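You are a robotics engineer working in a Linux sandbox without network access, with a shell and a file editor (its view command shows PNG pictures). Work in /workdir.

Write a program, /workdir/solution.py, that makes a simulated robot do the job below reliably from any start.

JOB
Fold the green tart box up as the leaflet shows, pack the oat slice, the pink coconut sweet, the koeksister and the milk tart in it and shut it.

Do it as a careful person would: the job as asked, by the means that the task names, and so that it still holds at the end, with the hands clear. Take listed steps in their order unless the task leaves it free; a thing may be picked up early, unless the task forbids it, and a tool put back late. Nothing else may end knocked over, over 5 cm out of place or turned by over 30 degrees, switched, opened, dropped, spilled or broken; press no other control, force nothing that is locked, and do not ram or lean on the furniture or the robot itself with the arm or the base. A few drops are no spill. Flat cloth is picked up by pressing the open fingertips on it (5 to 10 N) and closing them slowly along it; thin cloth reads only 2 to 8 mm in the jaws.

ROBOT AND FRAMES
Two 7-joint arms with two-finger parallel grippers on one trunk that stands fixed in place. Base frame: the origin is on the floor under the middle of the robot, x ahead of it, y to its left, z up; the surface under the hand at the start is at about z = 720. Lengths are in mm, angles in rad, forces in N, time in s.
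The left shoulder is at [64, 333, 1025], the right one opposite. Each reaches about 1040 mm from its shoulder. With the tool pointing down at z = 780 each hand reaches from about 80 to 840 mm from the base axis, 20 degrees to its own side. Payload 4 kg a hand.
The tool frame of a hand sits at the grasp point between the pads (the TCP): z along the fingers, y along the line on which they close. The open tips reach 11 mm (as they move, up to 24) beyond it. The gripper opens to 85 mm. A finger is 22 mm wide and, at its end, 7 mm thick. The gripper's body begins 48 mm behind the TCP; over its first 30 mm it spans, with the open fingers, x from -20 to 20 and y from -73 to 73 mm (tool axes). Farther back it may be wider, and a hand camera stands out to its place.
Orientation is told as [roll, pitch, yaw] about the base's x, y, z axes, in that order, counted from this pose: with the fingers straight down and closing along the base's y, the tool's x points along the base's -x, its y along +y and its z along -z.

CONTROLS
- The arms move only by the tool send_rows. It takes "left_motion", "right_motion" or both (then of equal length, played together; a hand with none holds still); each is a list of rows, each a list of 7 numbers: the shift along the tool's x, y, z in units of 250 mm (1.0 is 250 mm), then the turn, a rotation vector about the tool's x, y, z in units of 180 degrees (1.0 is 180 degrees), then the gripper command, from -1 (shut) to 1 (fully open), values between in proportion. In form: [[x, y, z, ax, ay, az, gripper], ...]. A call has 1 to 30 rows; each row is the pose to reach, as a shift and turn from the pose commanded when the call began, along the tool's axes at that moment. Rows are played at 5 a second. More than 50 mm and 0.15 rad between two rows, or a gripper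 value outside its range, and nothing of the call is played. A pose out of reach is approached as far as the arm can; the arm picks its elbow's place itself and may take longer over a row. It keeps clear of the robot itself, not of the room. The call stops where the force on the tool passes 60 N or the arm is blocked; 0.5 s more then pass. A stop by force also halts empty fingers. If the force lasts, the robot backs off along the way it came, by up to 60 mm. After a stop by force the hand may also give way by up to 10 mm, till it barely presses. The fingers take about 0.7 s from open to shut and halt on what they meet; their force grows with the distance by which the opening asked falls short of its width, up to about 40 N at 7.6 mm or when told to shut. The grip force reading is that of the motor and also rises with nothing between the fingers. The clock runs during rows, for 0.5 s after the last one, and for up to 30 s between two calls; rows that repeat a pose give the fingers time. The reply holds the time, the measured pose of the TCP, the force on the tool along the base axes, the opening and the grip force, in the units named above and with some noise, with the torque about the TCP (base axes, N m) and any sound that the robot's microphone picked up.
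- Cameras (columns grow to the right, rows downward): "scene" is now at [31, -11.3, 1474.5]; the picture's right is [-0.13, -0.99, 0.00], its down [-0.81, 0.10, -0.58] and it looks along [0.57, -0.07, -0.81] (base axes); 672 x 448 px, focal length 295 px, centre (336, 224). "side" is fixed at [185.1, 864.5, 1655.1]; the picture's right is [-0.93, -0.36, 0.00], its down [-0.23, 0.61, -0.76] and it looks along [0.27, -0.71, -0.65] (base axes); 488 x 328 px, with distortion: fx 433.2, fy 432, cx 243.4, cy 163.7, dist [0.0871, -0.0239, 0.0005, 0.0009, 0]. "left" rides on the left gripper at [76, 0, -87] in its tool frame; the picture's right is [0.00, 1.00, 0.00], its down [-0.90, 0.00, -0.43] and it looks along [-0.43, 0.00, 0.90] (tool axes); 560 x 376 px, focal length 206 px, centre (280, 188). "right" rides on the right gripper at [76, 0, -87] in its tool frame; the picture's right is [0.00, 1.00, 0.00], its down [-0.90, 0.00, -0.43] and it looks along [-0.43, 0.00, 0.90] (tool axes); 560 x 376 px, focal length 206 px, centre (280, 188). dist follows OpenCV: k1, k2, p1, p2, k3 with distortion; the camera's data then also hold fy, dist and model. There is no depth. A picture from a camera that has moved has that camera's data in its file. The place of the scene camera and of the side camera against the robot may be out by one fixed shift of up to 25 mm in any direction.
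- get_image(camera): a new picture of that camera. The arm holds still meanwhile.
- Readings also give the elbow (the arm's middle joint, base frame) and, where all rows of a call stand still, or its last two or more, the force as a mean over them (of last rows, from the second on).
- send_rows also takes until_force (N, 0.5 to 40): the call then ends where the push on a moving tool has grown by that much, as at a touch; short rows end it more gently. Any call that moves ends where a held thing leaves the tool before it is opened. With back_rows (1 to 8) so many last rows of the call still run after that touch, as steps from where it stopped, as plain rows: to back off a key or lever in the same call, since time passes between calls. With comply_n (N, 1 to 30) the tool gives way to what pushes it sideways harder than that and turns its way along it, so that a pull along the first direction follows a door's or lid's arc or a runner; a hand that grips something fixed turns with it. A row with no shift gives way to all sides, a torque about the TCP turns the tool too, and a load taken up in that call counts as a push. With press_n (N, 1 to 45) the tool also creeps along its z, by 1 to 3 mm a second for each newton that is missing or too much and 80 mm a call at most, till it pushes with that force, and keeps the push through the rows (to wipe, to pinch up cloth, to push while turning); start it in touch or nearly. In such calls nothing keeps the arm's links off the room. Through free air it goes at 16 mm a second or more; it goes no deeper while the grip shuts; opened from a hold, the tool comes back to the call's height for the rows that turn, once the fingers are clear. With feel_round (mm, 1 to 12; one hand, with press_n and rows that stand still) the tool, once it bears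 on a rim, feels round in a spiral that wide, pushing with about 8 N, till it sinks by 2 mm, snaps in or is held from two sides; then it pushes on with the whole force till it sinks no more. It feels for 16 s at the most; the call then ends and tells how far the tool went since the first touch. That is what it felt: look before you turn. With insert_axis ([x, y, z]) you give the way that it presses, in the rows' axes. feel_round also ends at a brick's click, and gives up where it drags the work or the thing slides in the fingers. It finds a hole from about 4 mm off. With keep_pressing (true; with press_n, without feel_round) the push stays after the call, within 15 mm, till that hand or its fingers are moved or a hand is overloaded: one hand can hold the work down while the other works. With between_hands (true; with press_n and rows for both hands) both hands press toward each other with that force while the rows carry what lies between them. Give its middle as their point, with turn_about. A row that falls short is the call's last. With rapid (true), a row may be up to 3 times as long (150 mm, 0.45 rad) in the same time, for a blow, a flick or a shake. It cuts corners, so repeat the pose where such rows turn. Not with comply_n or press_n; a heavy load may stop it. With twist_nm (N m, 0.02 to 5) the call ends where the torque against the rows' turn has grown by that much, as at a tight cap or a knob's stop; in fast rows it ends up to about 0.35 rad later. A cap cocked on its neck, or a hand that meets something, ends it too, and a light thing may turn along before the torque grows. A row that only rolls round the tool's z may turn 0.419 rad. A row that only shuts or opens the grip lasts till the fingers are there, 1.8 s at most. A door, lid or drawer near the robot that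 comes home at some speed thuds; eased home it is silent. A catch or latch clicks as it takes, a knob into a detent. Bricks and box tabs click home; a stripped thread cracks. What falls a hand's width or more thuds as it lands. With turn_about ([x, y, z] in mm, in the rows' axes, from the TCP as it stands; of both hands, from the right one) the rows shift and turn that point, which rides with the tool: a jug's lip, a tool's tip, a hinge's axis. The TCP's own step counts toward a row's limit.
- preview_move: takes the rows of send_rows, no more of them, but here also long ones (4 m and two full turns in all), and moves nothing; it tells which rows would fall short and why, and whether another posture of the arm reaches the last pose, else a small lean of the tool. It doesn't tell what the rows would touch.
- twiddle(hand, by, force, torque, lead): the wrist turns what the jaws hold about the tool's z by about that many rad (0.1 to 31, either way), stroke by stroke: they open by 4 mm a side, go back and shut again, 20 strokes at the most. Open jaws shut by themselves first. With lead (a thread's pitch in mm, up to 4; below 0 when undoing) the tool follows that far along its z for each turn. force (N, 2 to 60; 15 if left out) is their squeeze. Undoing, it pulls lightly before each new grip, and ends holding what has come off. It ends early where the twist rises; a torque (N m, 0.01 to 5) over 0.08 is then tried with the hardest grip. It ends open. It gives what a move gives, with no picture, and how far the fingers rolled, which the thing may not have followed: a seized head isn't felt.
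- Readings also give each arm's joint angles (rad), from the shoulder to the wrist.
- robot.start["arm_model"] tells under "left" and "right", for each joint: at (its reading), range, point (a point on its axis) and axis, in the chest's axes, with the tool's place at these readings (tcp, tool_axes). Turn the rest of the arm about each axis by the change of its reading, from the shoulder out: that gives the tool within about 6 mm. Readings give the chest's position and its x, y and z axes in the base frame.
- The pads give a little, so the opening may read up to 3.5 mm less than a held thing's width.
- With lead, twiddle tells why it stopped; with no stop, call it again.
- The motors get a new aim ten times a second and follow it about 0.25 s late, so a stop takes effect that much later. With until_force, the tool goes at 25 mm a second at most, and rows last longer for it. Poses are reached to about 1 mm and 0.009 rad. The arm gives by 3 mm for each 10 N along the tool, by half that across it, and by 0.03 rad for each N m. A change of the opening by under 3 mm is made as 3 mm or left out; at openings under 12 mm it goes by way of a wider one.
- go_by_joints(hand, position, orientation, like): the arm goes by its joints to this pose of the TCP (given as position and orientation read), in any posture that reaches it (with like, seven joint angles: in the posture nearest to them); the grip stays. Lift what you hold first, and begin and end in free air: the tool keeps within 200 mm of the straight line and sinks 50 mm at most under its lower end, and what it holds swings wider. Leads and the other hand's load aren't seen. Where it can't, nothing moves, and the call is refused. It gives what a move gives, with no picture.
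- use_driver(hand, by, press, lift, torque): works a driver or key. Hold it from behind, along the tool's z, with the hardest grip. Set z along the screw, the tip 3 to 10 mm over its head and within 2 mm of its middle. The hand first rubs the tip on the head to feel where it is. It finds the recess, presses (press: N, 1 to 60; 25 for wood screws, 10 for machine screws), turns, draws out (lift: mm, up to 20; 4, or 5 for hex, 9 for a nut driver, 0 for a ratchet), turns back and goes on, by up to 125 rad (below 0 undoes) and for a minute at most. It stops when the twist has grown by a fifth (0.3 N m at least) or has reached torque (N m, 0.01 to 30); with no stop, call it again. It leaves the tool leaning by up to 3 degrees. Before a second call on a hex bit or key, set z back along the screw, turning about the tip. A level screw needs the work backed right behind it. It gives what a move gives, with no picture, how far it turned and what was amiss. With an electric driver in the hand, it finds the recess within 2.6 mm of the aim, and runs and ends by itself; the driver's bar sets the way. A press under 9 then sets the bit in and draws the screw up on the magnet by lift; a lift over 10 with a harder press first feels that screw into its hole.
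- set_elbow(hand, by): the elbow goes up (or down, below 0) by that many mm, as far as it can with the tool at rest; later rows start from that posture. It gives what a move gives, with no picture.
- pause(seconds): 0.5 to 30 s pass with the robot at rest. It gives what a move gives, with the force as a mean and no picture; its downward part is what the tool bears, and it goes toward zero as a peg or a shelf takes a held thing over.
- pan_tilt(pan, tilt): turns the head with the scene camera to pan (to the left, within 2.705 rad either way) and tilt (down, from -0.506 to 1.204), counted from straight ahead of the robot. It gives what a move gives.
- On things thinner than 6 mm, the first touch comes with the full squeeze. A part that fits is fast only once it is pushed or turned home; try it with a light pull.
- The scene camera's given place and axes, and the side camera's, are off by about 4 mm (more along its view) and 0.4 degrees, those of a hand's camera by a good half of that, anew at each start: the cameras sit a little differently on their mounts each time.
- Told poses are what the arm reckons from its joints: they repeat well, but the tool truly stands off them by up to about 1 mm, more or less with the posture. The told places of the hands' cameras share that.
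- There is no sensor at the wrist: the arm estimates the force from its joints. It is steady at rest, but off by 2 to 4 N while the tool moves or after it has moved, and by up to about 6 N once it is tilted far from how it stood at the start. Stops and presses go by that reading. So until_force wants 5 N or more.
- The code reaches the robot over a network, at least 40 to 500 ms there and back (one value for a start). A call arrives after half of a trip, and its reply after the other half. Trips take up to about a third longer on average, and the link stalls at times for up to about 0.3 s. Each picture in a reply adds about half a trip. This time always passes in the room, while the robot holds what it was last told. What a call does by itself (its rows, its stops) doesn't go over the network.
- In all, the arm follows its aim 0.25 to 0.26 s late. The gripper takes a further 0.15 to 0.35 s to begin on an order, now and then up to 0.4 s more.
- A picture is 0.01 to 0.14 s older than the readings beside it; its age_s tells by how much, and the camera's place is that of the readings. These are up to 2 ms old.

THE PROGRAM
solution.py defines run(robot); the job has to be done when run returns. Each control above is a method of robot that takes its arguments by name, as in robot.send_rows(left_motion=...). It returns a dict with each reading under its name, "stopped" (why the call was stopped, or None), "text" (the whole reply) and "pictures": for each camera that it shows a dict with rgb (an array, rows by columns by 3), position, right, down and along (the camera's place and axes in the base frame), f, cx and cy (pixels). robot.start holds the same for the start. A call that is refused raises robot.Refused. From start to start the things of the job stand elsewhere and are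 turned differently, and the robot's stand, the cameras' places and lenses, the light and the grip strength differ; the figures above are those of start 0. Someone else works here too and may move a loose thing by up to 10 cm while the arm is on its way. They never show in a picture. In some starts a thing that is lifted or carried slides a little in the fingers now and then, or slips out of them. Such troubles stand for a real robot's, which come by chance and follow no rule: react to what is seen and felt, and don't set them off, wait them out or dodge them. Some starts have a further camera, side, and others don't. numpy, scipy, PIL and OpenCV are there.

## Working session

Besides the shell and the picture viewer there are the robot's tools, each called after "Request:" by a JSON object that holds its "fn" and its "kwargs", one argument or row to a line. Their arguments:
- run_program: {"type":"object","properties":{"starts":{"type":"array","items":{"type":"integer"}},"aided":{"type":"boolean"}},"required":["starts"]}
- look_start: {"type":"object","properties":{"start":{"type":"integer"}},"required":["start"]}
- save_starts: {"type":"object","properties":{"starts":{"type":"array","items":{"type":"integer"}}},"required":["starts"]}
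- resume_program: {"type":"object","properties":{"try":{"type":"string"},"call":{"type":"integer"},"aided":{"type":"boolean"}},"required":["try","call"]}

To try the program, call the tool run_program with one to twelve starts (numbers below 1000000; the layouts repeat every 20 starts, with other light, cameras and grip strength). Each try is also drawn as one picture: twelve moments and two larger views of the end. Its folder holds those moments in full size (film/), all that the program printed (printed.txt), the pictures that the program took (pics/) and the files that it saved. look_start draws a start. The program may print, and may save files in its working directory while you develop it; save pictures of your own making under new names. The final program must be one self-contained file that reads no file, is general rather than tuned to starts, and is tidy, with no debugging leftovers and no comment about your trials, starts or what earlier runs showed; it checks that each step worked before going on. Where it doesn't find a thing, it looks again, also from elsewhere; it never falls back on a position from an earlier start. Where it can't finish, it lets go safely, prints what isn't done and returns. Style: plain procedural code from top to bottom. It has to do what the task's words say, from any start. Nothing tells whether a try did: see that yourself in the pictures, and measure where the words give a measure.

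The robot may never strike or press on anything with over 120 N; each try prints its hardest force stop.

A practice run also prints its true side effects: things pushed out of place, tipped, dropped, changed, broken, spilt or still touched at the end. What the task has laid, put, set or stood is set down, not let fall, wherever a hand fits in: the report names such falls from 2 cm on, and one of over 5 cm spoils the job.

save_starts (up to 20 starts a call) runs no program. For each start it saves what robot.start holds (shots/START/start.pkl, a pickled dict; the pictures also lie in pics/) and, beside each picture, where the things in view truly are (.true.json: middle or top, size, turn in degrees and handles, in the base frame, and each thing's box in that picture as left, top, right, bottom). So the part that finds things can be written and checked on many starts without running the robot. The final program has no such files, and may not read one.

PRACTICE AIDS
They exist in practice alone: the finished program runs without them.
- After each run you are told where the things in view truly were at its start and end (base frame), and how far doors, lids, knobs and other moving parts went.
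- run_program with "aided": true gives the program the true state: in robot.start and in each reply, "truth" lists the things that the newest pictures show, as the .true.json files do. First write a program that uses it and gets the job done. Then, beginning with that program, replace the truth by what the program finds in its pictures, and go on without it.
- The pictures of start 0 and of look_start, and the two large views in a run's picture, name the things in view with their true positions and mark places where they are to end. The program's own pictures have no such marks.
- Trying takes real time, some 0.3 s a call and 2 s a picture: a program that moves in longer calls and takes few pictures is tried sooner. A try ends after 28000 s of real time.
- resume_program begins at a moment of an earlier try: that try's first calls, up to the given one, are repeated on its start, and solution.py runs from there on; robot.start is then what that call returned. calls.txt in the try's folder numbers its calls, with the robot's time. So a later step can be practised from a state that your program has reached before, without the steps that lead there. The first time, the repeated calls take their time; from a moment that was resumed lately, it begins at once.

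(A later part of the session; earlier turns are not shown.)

Request:
{"fn": "run_program", "kwargs": {
  "starts": [1,2,4,6,9,15],
  "aided": true
}}

```text
start 1: the program ran to its end; ended at 201 s after 115 calls; force stops 0; side effects: none; picture: runs/083_start1/film.png
truly, at the start (base frame, mm): green tart box middle [600.0, -29.0, 721.0], turned 0.0 degrees; oat slice middle [566.0, -347.0, 739.0], turned -105.0 degrees; green tart box inside top [600.0, -27.0, 723.0], turned 0.0 degrees; pink coconut sweet middle [501.0, -335.0, 740.0], turned -93.0 degrees; koeksister middle [629.0, -359.0, 740.0], turned -96.0 degrees; milk tart middle [697.0, -372.0, 740.0], turned -100.0 degrees; green tart box left side middle [483.0, -29.0, 721.0], turned to 0.0 degrees (shut 90.0, open 0.0); green tart box left back ear middle [483.0, 93.0, 721.0], turned to 0.0 degrees (shut 90.0, open 0.0); green tart box left front ear middle [483.0, -151.0, 721.0], turned to -0.0 degrees (shut 90.0, open 0.0); cake board middle [601.0, -354.0, 725.0], turned -100.0 degrees; green tart box left lid wing middle [493.0, 214.0, 721.0], turned to 0.0 degrees (shut 90.0, open 0.0); green tart box back wall middle [600.0, 94.0, 721.0], turned to -0.0 degrees (shut 90.0, open 0.0); green tart box front wall middle [600.0, -151.0, 721.0], turned to -0.0 degrees (shut 90.0, open 0.0); green tart box wall top middle [600.0, -180.0, 721.0], turned to -0.0 degrees (shut 90.0, open 0.0); green tart box lid middle [600.0, 211.0, 721.0], turned to 0.0 degrees (shut 90.0, open 0.0); green tart box inner wall middle [600.0, -208.0, 721.0], turned to 0.0 degrees (shut 90.0, open 0.0)
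truly, at the end (base frame, mm): green tart box middle [600.0, -29.0, 721.0], turned 0.0 degrees; oat slice middle [566.0, -347.0, 739.0], turned -105.0 degrees; green tart box inside top [600.0, -27.0, 723.0], turned 0.0 degrees; pink coconut sweet middle [501.0, -335.0, 740.0], turned -93.0 degrees; koeksister middle [636.0, -361.0, 740.0], turned -96.0 degrees; milk tart middle [710.0, -374.0, 740.0], turned -103.0 degrees; cake board middle [601.0, -354.0, 725.0], turned -100.0 degrees; green tart box inner wall middle [600.0, -208.0, 721.0], turned to 0.0 degrees (shut 90.0, open 0.0); green tart box wall top middle [600.0, -180.0, 721.0], turned to -0.0 degrees (shut 90.0, open 0.0); green tart box front wall middle [600.0, -151.0, 721.0], turned to -0.0 degrees (shut 90.0, open 0.0); green tart box right front ear middle [717.0, -151.0, 721.0], turned to -0.0 degrees (shut 90.0, open 0.0); green tart box lid flap middle [600.0, 323.0, 721.0], turned to 0.0 degrees (shut 90.0, open 0.0); green tart box lid middle [600.0, 211.0, 721.0], turned to 0.0 degrees (shut 90.0, open 0.0); green tart box right lid wing middle [707.0, 214.0, 721.0], turned to 0.0 degrees (shut 90.0, open 0.0); green tart box left lid wing middle [493.0, 214.0, 721.0], turned to 0.0 degrees (shut 90.0, open 0.0); green tart box left front ear middle [483.0, -151.0, 721.0], turned to -0.0 degrees (shut 90.0, open 0.0)
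truly, parts that move: green tart box left side turns from 90 (shut) to 0 (open) degrees: 0 at the start, 0 to 0 on the way, 0 at the end; green tart box left back ear turns from 90 (shut) to 0 (open) degrees: 0 at the start, 0 to 0 on the way, 0 at the end; green tart box left front ear turns from 90 (shut) to 0 (open) degrees: -0 at the start, -0 to -0 on the way, -0 at the end; green tart box left lid wing turns from 90 (shut) to 0 (open) degrees: 0 at the start, 0 to 0 on the way, 0 at the end; green tart box back wall turns from 90 (shut) to 0 (open) degrees: -0 at the start, -0 to -0 on the way, -0 at the end; green tart box front wall turns from 90 (shut) to 0 (open) degrees: -0 at the start, -0 to -0 on the way, -0 at the end; green tart box wall top turns from 90 (shut) to 0 (open) degrees: -0 at the start, -0 to -0 on the way, -0 at the end; green tart box lid turns from 90 (shut) to 0 (open) degrees: 0 at the start, 0 to 0 on the way, 0 at the end
28.4 w28.8 ^11|28.4 w28.8 ^9|28.1 w28.0 ^11|28.1 w28.4 ^10|28.1 w28.4 ^11|27.8 w28.4 ^11|27.8 w27.6 ^10|27.8 w28.0 ^11|27.5 w26.4 L^9|27.5L w28.0 ^0|27.5 w28.0 ^0

start 2: the program ran to its end; ended at 191 s after 106 calls; force stops 0; side effects: oat slice broken; picture: runs/083_start2/film.png
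truly, at the start (base frame, mm): green tart box middle [600.0, -29.0, 721.0], turned 0.0 degrees; oat slice middle [566.0, -355.0, 739.0], turned -98.0 degrees; green tart box inside top [600.0, -27.0, 723.0], turned 0.0 degrees; pink coconut sweet middle [501.0, -351.0, 740.0], turned -86.0 degrees; koeksister middle [630.0, -359.0, 740.0], turned -89.0 degrees; milk tart middle [700.0, -363.0, 740.0], turned -93.0 degrees; green tart box left side middle [483.0, -29.0, 721.0], turned to 0.0 degrees (shut 90.0, open 0.0); green tart box left back ear middle [483.0, 93.0, 721.0], turned to 0.0 degrees (shut 90.0, open 0.0); cake board middle [602.0, -358.0, 725.0], turned -93.0 degrees; green tart box left front ear middle [483.0, -151.0, 721.0], turned to -0.0 degrees (shut 90.0, open 0.0); green tart box left lid wing middle [493.0, 214.0, 721.0], turned to 0.0 degrees (shut 90.0, open 0.0); green tart box back wall middle [600.0, 94.0, 721.0], turned to -0.0 degrees (shut 90.0, open 0.0); green tart box front wall middle [600.0, -151.0, 721.0], turned to -0.0 degrees (shut 90.0, open 0.0); green tart box inner wall middle [600.0, -208.0, 721.0], turned to 0.0 degrees (shut 90.0, open 0.0); green tart box wall top middle [600.0, -180.0, 721.0], turned to -0.0 degrees (shut 90.0, open 0.0); right curtain middle [257.0, -535.0, 1430.0], slid to 480.9 (shut 0.0, open 566.0)
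truly, at the end (base frame, mm): green tart box middle [600.0, -29.0, 721.0], turned 0.0 degrees; oat slice middle [300.0, -5600.0, -59991.0], turned -98.0 degrees; green tart box inside top [600.0, -27.0, 723.0], turned 0.0 degrees; pink coconut sweet middle [501.0, -351.0, 740.0], turned -86.0 degrees; koeksister middle [611.0, -333.0, 740.0], turned -89.0 degrees; milk tart middle [700.0, -364.0, 740.0], turned -93.0 degrees; cake board middle [603.0, -358.0, 725.0], turned -93.0 degrees; green tart box inner wall middle [600.0, -208.0, 721.0], turned to 0.0 degrees (shut 90.0, open 0.0); green tart box wall top middle [600.0, -180.0, 721.0], turned to -0.0 degrees (shut 90.0, open 0.0); green tart box front wall middle [600.0, -151.0, 721.0], turned to -0.0 degrees (shut 90.0, open 0.0); green tart box right front ear middle [717.0, -151.0, 721.0], turned to -0.0 degrees (shut 90.0, open 0.0); green tart box left front ear middle [483.0, -151.0, 721.0], turned to -0.0 degrees (shut 90.0, open 0.0); green tart box lid flap middle [600.0, 323.0, 721.0], turned to 0.0 degrees (shut 90.0, open 0.0); green tart box lid middle [600.0, 211.0, 721.0], turned to 0.0 degrees (shut 90.0, open 0.0); green tart box left lid wing middle [493.0, 214.0, 721.0], turned to 0.0 degrees (shut 90.0, open 0.0); green tart box right lid wing middle [707.0, 214.0, 721.0], turned to 0.0 degrees (shut 90.0, open 0.0)
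truly, parts that move: green tart box left side turns from 90 (shut) to 0 (open) degrees: 0 at the start, 0 to 0 on the way, 0 at the end; green tart box left back ear turns from 90 (shut) to 0 (open) degrees: 0 at the start, 0 to 0 on the way, 0 at the end; green tart box left front ear turns from 90 (shut) to 0 (open) degrees: -0 at the start, -0 to -0 on the way, -0 at the end; green tart box left lid wing turns from 90 (shut) to 0 (open) degrees: 0 at the start, 0 to 0 on the way, 0 at the end; green tart box back wall turns from 90 (shut) to 0 (open) degrees: -0 at the start, -0 to -0 on the way, -0 at the end; green tart box front wall turns from 90 (shut) to 0 (open) degrees: -0 at the start, -0 to -0 on the way, -0 at the end; green tart box inner wall turns from 90 (shut) to 0 (open) degrees: 0 at the start, 0 to 0 on the way, 0 at the end; green tart box wall top turns from 90 (shut) to 0 (open) degrees: -0 at the start, -0 to -0 on the way, -0 at the end
moved|28.4 w28.7 ^9|28.1 w28.7 ^8|28.1 w28.7 ^9|28.1 w28.7 ^9|27.8 w28.3 ^9|27.8 w28.3 ^9|27.8 w28.7 ^9|27.5 w28.0 ^11|27.5 w28.0 ^11|27.5 w26.2 ^10

start 4: the program ran to its end; ended at 195 s after 114 calls; force stops 0; side effects: none; picture: runs/083_start4/film.png
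truly, at the start (base frame, mm): green tart box middle [600.0, -29.0, 721.0], turned 0.0 degrees; oat slice middle [561.0, -341.0, 739.0], turned -103.0 degrees; green tart box inside top [600.0, -27.0, 723.0], turned 0.0 degrees; pink coconut sweet middle [496.0, -332.0, 740.0], turned -91.0 degrees; koeksister middle [625.0, -349.0, 740.0], turned -94.0 degrees; milk tart middle [694.0, -359.0, 740.0], turned -98.0 degrees; green tart box left side middle [483.0, -29.0, 721.0], turned to 0.0 degrees (shut 90.0, open 0.0); green tart box left back ear middle [483.0, 93.0, 721.0], turned to 0.0 degrees (shut 90.0, open 0.0); green tart box left front ear middle [483.0, -151.0, 721.0], turned to -0.0 degrees (shut 90.0, open 0.0); green tart box back wall middle [600.0, 94.0, 721.0], turned to -0.0 degrees (shut 90.0, open 0.0); green tart box left lid wing middle [493.0, 214.0, 721.0], turned to 0.0 degrees (shut 90.0, open 0.0); cake board middle [597.0, -346.0, 725.0], turned -98.0 degrees; green tart box front wall middle [600.0, -151.0, 721.0], turned to -0.0 degrees (shut 90.0, open 0.0); green tart box wall top middle [600.0, -180.0, 721.0], turned to -0.0 degrees (shut 90.0, open 0.0); right curtain middle [257.0, -535.0, 1430.0], slid to 480.9 (shut 0.0, open 566.0); green tart box inner wall middle [600.0, -208.0, 721.0], turned to 0.0 degrees (shut 90.0, open 0.0)
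truly, at the end (base frame, mm): green tart box middle [600.0, -29.0, 721.0], turned 0.0 degrees; oat slice middle [561.0, -341.0, 739.0], turned -103.0 degrees; green tart box inside top [600.0, -27.0, 723.0], turned 0.0 degrees; pink coconut sweet middle [496.0, -332.0, 740.0], turned -91.0 degrees; koeksister middle [628.0, -348.0, 740.0], turned -94.0 degrees; milk tart middle [694.0, -359.0, 740.0], turned -98.0 degrees; cake board middle [597.0, -346.0, 725.0], turned -98.0 degrees; green tart box inner wall middle [600.0, -208.0, 721.0], turned to 0.0 degrees (shut 90.0, open 0.0); green tart box wall top middle [600.0, -180.0, 721.0], turned to -0.0 degrees (shut 90.0, open 0.0); green tart box front wall middle [600.0, -151.0, 721.0], turned to -0.0 degrees (shut 90.0, open 0.0); green tart box right front ear middle [717.0, -151.0, 721.0], turned to -0.0 degrees (shut 90.0, open 0.0); green tart box lid flap middle [600.0, 323.0, 721.0], turned to 0.0 degrees (shut 90.0, open 0.0); green tart box lid middle [600.0, 211.0, 721.0], turned to 0.0 degrees (shut 90.0, open 0.0); green tart box left front ear middle [483.0, -151.0, 721.0], turned to -0.0 degrees (shut 90.0, open 0.0); green tart box right lid wing middle [707.0, 214.0, 721.0], turned to 0.0 degrees (shut 90.0, open 0.0); green tart box left lid wing middle [493.0, 214.0, 721.0], turned to 0.0 degrees (shut 90.0, open 0.0)
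truly, parts that move: green tart box left side turns from 90 (shut) to 0 (open) degrees: 0 at the start, 0 to 0 on the way, 0 at the end; green tart box left back ear turns from 90 (shut) to 0 (open) degrees: 0 at the start, 0 to 0 on the way, 0 at the end; green tart box left front ear turns from 90 (shut) to 0 (open) degrees: -0 at the start, -0 to -0 on the way, -0 at the end; green tart box back wall turns from 90 (shut) to 0 (open) degrees: -0 at the start, -0 to -0 on the way, -0 at the end; green tart box left lid wing turns from 90 (shut) to 0 (open) degrees: 0 at the start, 0 to 0 on the way, 0 at the end; green tart box front wall turns from 90 (shut) to 0 (open) degrees: -0 at the start, -0 to -0 on the way, -0 at the end; green tart box wall top turns from 90 (shut) to 0 (open) degrees: -0 at the start, -0 to -0 on the way, -0 at the end; right curtain slides from 0 (shut) to 566 (open) mm: 480.9 at the start, 480.9 to 480.9 on the way, 480.9 at the end
28.4 w28.4 ^11|28.4 w28.4 ^11|28.1 w28.8 ^11|28.1 w28.8 ^11|28.1 w28.1 ^10|27.8 w28.4 ^11|27.8 w28.4 ^11|27.8 w28.4 ^10|27.5 w28.1 ^11|27.5L w27.2 ^0|27.5 w27.2 ^0

start 6: the program ran to its end; ended at 231 s after 114 calls; force stops 0; side effects: none; picture: runs/083_start6/film.png
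truly, at the start (base frame, mm): green tart box middle [600.0, -29.0, 721.0], turned 0.0 degrees; oat slice middle [556.0, -327.0, 739.0], turned -96.0 degrees; green tart box inside top [600.0, -27.0, 723.0], turned 0.0 degrees; pink coconut sweet middle [490.0, -325.0, 740.0], turned -84.0 degrees; koeksister middle [620.0, -328.0, 740.0], turned -87.0 degrees; milk tart middle [690.0, -330.0, 740.0], turned -91.0 degrees; green tart box left back ear middle [483.0, 93.0, 721.0], turned to 0.0 degrees (shut 90.0, open 0.0); green tart box left side middle [483.0, -29.0, 721.0], turned to 0.0 degrees (shut 90.0, open 0.0); cake board middle [592.0, -328.0, 725.0], turned -91.0 degrees; green tart box left lid wing middle [493.0, 214.0, 721.0], turned to 0.0 degrees (shut 90.0, open 0.0); green tart box left front ear middle [483.0, -151.0, 721.0], turned to -0.0 degrees (shut 90.0, open 0.0); green tart box back wall middle [600.0, 94.0, 721.0], turned to -0.0 degrees (shut 90.0, open 0.0); green tart box lid middle [600.0, 211.0, 721.0], turned to 0.0 degrees (shut 90.0, open 0.0); green tart box front wall middle [600.0, -151.0, 721.0], turned to -0.0 degrees (shut 90.0, open 0.0); green tart box inner wall middle [600.0, -208.0, 721.0], turned to 0.0 degrees (shut 90.0, open 0.0); right curtain middle [257.0, -535.0, 1430.0], slid to 480.9 (shut 0.0, open 566.0)
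truly, at the end (base frame, mm): green tart box middle [600.0, -29.0, 721.0], turned 0.0 degrees; oat slice middle [556.0, -327.0, 739.0], turned -96.0 degrees; green tart box inside top [600.0, -27.0, 723.0], turned 0.0 degrees; pink coconut sweet middle [490.0, -325.0, 740.0], turned -84.0 degrees; koeksister middle [618.0, -329.0, 740.0], turned -87.0 degrees; milk tart middle [683.0, -300.0, 740.0], turned -91.0 degrees; cake board middle [592.0, -328.0, 725.0], turned -91.0 degrees; green tart box inner wall middle [600.0, -208.0, 721.0], turned to 0.0 degrees (shut 90.0, open 0.0); green tart box wall top middle [600.0, -180.0, 721.0], turned to -0.0 degrees (shut 90.0, open 0.0); green tart box front wall middle [600.0, -151.0, 721.0], turned to -0.0 degrees (shut 90.0, open 0.0); green tart box right front ear middle [717.0, -151.0, 721.0], turned to -0.0 degrees (shut 90.0, open 0.0); green tart box left front ear middle [483.0, -151.0, 721.0], turned to -0.0 degrees (shut 90.0, open 0.0); green tart box lid flap middle [600.0, 323.0, 721.0], turned to 0.0 degrees (shut 90.0, open 0.0); green tart box lid middle [600.0, 211.0, 721.0], turned to 0.0 degrees (shut 90.0, open 0.0); green tart box right lid wing middle [707.0, 214.0, 721.0], turned to 0.0 degrees (shut 90.0, open 0.0); green tart box left lid wing middle [493.0, 214.0, 721.0], turned to 0.0 degrees (shut 90.0, open 0.0)
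truly, parts that move: green tart box left back ear turns from 90 (shut) to 0 (open) degrees: 0 at the start, 0 to 0 on the way, 0 at the end; green tart box left side turns from 90 (shut) to 0 (open) degrees: 0 at the start, 0 to 0 on the way, 0 at the end; green tart box left lid wing turns from 90 (shut) to 0 (open) degrees: 0 at the start, 0 to 0 on the way, 0 at the end; green tart box left front ear turns from 90 (shut) to 0 (open) degrees: -0 at the start, -0 to -0 on the way, -0 at the end; green tart box back wall turns from 90 (shut) to 0 (open) degrees: -0 at the start, -0 to -0 on the way, -0 at the end; green tart box lid turns from 90 (shut) to 0 (open) degrees: 0 at the start, 0 to 0 on the way, 0 at the end; green tart box front wall turns from 90 (shut) to 0 (open) degrees: -0 at the start, -0 to -0 on the way, -0 at the end; green tart box inner wall turns from 90 (shut) to 0 (open) degrees: 0 at the start, 0 to 0 on the way, 0 at the end
28.4 w28.5 ^10|28.4 w28.8 ^10|28.1 w28.8 ^9|28.1 w28.5 ^10|28.1 w28.8 ^11|27.8 w27.9 ^11|27.8 w28.8 ^11|27.8 w27.9 ^11|27.5L w27.9 ^10|27.5 w27.9 ^0|27.5 w27.9 ^0

start 9: the program ran to its end; ended at 219 s after 113 calls; force stops 0; side effects: none; picture: runs/083_start9/film.png
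truly, at the start (base frame, mm): green tart box middle [600.0, -29.0, 721.0], turned 0.0 degrees; oat slice middle [562.0, -363.0, 739.0], turned -91.0 degrees; green tart box inside top [600.0, -27.0, 723.0], turned 0.0 degrees; pink coconut sweet middle [496.0, -368.0, 740.0], turned -79.0 degrees; koeksister middle [626.0, -358.0, 740.0], turned -82.0 degrees; milk tart middle [696.0, -353.0, 740.0], turned -86.0 degrees; green tart box left back ear middle [483.0, 93.0, 721.0], turned to 0.0 degrees (shut 90.0, open 0.0); green tart box left side middle [483.0, -29.0, 721.0], turned to 0.0 degrees (shut 90.0, open 0.0); green tart box left lid wing middle [493.0, 214.0, 721.0], turned to 0.0 degrees (shut 90.0, open 0.0); green tart box left front ear middle [483.0, -151.0, 721.0], turned to -0.0 degrees (shut 90.0, open 0.0); cake board middle [598.0, -360.0, 725.0], turned -86.0 degrees; green tart box back wall middle [600.0, 93.0, 721.0], turned to -0.0 degrees (shut 90.0, open 0.0); green tart box lid middle [600.0, 210.0, 721.0], turned to 0.0 degrees (shut 90.0, open 0.0); right curtain middle [257.0, -535.0, 1430.0], slid to 480.9 (shut 0.0, open 566.0); green tart box front wall middle [600.0, -151.0, 721.0], turned to -0.0 degrees (shut 90.0, open 0.0); green tart box wall top middle [600.0, -180.0, 721.0], turned to -0.0 degrees (shut 90.0, open 0.0)
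truly, at the end (base frame, mm): green tart box middle [600.0, -29.0, 721.0], turned 0.0 degrees; oat slice middle [562.0, -363.0, 739.0], turned -91.0 degrees; green tart box inside top [600.0, -27.0, 723.0], turned 0.0 degrees; pink coconut sweet middle [496.0, -368.0, 740.0], turned -79.0 degrees; koeksister middle [627.0, -359.0, 740.0], turned -82.0 degrees; milk tart middle [696.0, -353.0, 740.0], turned -86.0 degrees; cake board middle [598.0, -360.0, 725.0], turned -86.0 degrees; green tart box inner wall middle [600.0, -208.0, 721.0], turned to 0.0 degrees (shut 90.0, open 0.0); green tart box wall top middle [600.0, -180.0, 721.0], turned to -0.0 degrees (shut 90.0, open 0.0); green tart box front wall middle [600.0, -151.0, 721.0], turned to -0.0 degrees (shut 90.0, open 0.0); green tart box right front ear middle [717.0, -151.0, 721.0], turned to -0.0 degrees (shut 90.0, open 0.0); green tart box lid flap middle [600.0, 323.0, 721.0], turned to 0.0 degrees (shut 90.0, open 0.0); green tart box lid middle [600.0, 210.0, 721.0], turned to 0.0 degrees (shut 90.0, open 0.0); green tart box left front ear middle [483.0, -151.0, 721.0], turned to -0.0 degrees (shut 90.0, open 0.0); green tart box left lid wing middle [493.0, 214.0, 721.0], turned to 0.0 degrees (shut 90.0, open 0.0); green tart box right lid wing middle [707.0, 214.0, 721.0], turned to 0.0 degrees (shut 90.0, open 0.0)
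truly, parts that move: green tart box left back ear turns from 90 (shut) to 0 (open) degrees: 0 at the start, 0 to 0 on the way, 0 at the end; green tart box left side turns from 90 (shut) to 0 (open) degrees: 0 at the start, 0 to 0 on the way, 0 at the end; green tart box left lid wing turns from 90 (shut) to 0 (open) degrees: 0 at the start, 0 to 0 on the way, 0 at the end; green tart box left front ear turns from 90 (shut) to 0 (open) degrees: -0 at the start, -0 to -0 on the way, -0 at the end; green tart box back wall turns from 90 (shut) to 0 (open) degrees: -0 at the start, -0 to -0 on the way, -0 at the end; green tart box lid turns from 90 (shut) to 0 (open) degrees: 0 at the start, 0 to 0 on the way, 0 at the end; right curtain slides from 0 (shut) to 566 (open) mm: 480.9 at the start, 480.9 to 480.9 on the way, 480.9 at the end; green tart box front wall turns from 90 (shut) to 0 (open) degrees: -0 at the start, -0 to -0 on the way, -0 at the end
28.4 w28.9 ^11|28.4 w28.9 ^11|28.1 w28.1 ^11|28.1 w28.1 ^11|28.1 w28.5 ^11|27.8 w28.5 ^10|27.8 w28.9 ^11|27.8 w28.1 ^11|27.5 w26.5 ^11|27.5 w27.7 ^10|27.5 w27.7 ^11

start 15: the program ran to its end; ended at 204 s after 114 calls; force stops 0; side effects: none; picture: runs/083_start15/film.png
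truly, at the start (base frame, mm): green tart box middle [600.0, -29.0, 721.0], turned 0.0 degrees; oat slice middle [562.0, -351.0, 739.0], turned -89.0 degrees; green tart box inside top [600.0, -27.0, 723.0], turned 0.0 degrees; pink coconut sweet middle [496.0, -358.0, 740.0], turned -77.0 degrees; koeksister middle [625.0, -344.0, 740.0], turned -80.0 degrees; milk tart middle [695.0, -337.0, 740.0], turned -84.0 degrees; green tart box left side middle [483.0, -29.0, 721.0], turned to 0.0 degrees (shut 90.0, open 0.0); cake board middle [598.0, -347.0, 725.0], turned -84.0 degrees; green tart box left back ear middle [483.0, 93.0, 721.0], turned to 0.0 degrees (shut 90.0, open 0.0); green tart box left front ear middle [483.0, -151.0, 721.0], turned to -0.0 degrees (shut 90.0, open 0.0); green tart box inner wall middle [600.0, -208.0, 721.0], turned to 0.0 degrees (shut 90.0, open 0.0); green tart box left lid wing middle [493.0, 214.0, 721.0], turned to 0.0 degrees (shut 90.0, open 0.0); green tart box wall top middle [600.0, -180.0, 721.0], turned to -0.0 degrees (shut 90.0, open 0.0); green tart box back wall middle [600.0, 93.0, 721.0], turned to -0.0 degrees (shut 90.0, open 0.0); green tart box front wall middle [600.0, -151.0, 721.0], turned to -0.0 degrees (shut 90.0, open 0.0); green tart box lid middle [600.0, 210.0, 721.0], turned to 0.0 degrees (shut 90.0, open 0.0)
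truly, at the end (base frame, mm): green tart box middle [600.0, -29.0, 721.0], turned 0.0 degrees; oat slice middle [561.0, -351.0, 739.0], turned -89.0 degrees; green tart box inside top [600.0, -27.0, 723.0], turned 0.0 degrees; pink coconut sweet middle [496.0, -358.0, 740.0], turned -77.0 degrees; koeksister middle [619.0, -341.0, 740.0], turned -80.0 degrees; milk tart middle [695.0, -337.0, 740.0], turned -84.0 degrees; cake board middle [598.0, -347.0, 725.0], turned -84.0 degrees; green tart box inner wall middle [600.0, -208.0, 721.0], turned to 0.0 degrees (shut 90.0, open 0.0); green tart box wall top middle [600.0, -180.0, 721.0], turned to -0.0 degrees (shut 90.0, open 0.0); green tart box front wall middle [600.0, -151.0, 721.0], turned to -0.0 degrees (shut 90.0, open 0.0); green tart box right front ear middle [717.0, -151.0, 721.0], turned to -0.0 degrees (shut 90.0, open 0.0); green tart box lid flap middle [600.0, 323.0, 721.0], turned to 0.0 degrees (shut 90.0, open 0.0); green tart box lid middle [600.0, 210.0, 721.0], turned to 0.0 degrees (shut 90.0, open 0.0); green tart box left front ear middle [483.0, -151.0, 721.0], turned to -0.0 degrees (shut 90.0, open 0.0); green tart box right lid wing middle [707.0, 214.0, 721.0], turned to 0.0 degrees (shut 90.0, open 0.0); green tart box left lid wing middle [493.0, 214.0, 721.0], turned to 0.0 degrees (shut 90.0, open 0.0)
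truly, parts that move: green tart box left side turns from 90 (shut) to 0 (open) degrees: 0 at the start, 0 to 0 on the way, 0 at the end; green tart box left back ear turns from 90 (shut) to 0 (open) degrees: 0 at the start, 0 to 0 on the way, 0 at the end; green tart box left front ear turns from 90 (shut) to 0 (open) degrees: -0 at the start, -0 to -0 on the way, -0 at the end; green tart box inner wall turns from 90 (shut) to 0 (open) degrees: 0 at the start, 0 to 0 on the way, 0 at the end; green tart box left lid wing turns from 90 (shut) to 0 (open) degrees: 0 at the start, 0 to 0 on the way, 0 at the end; green tart box wall top turns from 90 (shut) to 0 (open) degrees: -0 at the start, -0 to -0 on the way, -0 at the end; green tart box back wall turns from 90 (shut) to 0 (open) degrees: -0 at the start, -0 to -0 on the way, -0 at the end; green tart box front wall turns from 90 (shut) to 0 (open) degrees: -0 at the start, -0 to -0 on the way, -0 at the end
28.4 w28.4 ^11|28.4 w28.9 ^10|28.1 w28.1 ^11|28.1 w28.4 ^11|28.1 w28.4 ^11|27.8 w28.9 ^11|27.8 w28.1 ^11|27.8 w28.4 ^11|27.5 w27.5 ^11|27.5 w28.1 ^11|27.5L w27.3 ^-1
```

```bash
cd /workdir && ls && cat mk.sh && wc -l src/*.py body.py
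```

```text
__pycache__
body.py
body_a.py
body_drop.py
body_grip.py
body_koek.py
body_lid.py
body_probe.py
body_seat.py
body_style.py
body_wedge.py
body_wing.py
ed.py
fold.py
fold_027.py
lib.py
mk.sh
mont.py
more.py
old
pics
pl.sh
pm.py
rect.py
runs
shots
solution.py
src
src_061
src_063
src_068
start0
summ.py
t1.py
t2.py
t3.py
t4.py
t5.py
t6.py
t7.py
t8.py
t9.py
v
vt.py
# usage: sh mk.sh [RUN:MARK ...]  -> solution.py (dev build); embeds those saved states for resumes (picked by robot time)
cat $(for f in motion vision sweets stages lid pack; do [ -f src/$f.py ] && echo src/$f.py; done) src/dev.py body.py > solution.py
if [ -n "$1" ]; then python3 - "$@" >> solution.py <<'PY'
import sys, pickle, glob, numpy as np
def plain(x):
    if isinstance(x, dict): return {k: plain(v) for k, v in x.items()}
    if isinstance(x, (list, tuple, np.ndarray)): return [plain(v) for v in x]
    return x.item() if isinstance(x, np.generic) else x
states = []
for a in sys.argv[1:]:
    r, m = a.split(':')
    run = sorted(glob.glob(f'runs/{r}'))[-1]
    s = pickle.load(open(f'{run}/mark_{m}.pkl', 'rb')); states.append(plain(s)); print(run, 'call', s['calls'], 't', s['now']['t'], file=sys.stderr)
print('STATES =', repr(states))
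PY
fi
python3 -m py_compile solution.py
   85 src/dev.py
  158 src/lid.py
  163 src/motion.py
  268 src/pack.py
  355 src/stages.py
   69 src/sweets.py
  171 src/vision.py
   51 body.py
 1320 total
RUN 075-078: koek grip 25.6 (one call, L24 stop) breaks it; split plain rows did not. Never tighten much.
RUN 079 (8 starts, style A steps): koek lifts 8/8 at 27.3; L stop = dent (narrower after); 1/8 broken after 5 grips. tart lifts at 53.6 8/8, not at 54.5
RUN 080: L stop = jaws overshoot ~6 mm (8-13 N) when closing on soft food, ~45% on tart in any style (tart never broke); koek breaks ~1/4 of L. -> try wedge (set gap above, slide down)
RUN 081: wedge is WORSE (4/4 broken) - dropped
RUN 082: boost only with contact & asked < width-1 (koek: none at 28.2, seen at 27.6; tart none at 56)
```

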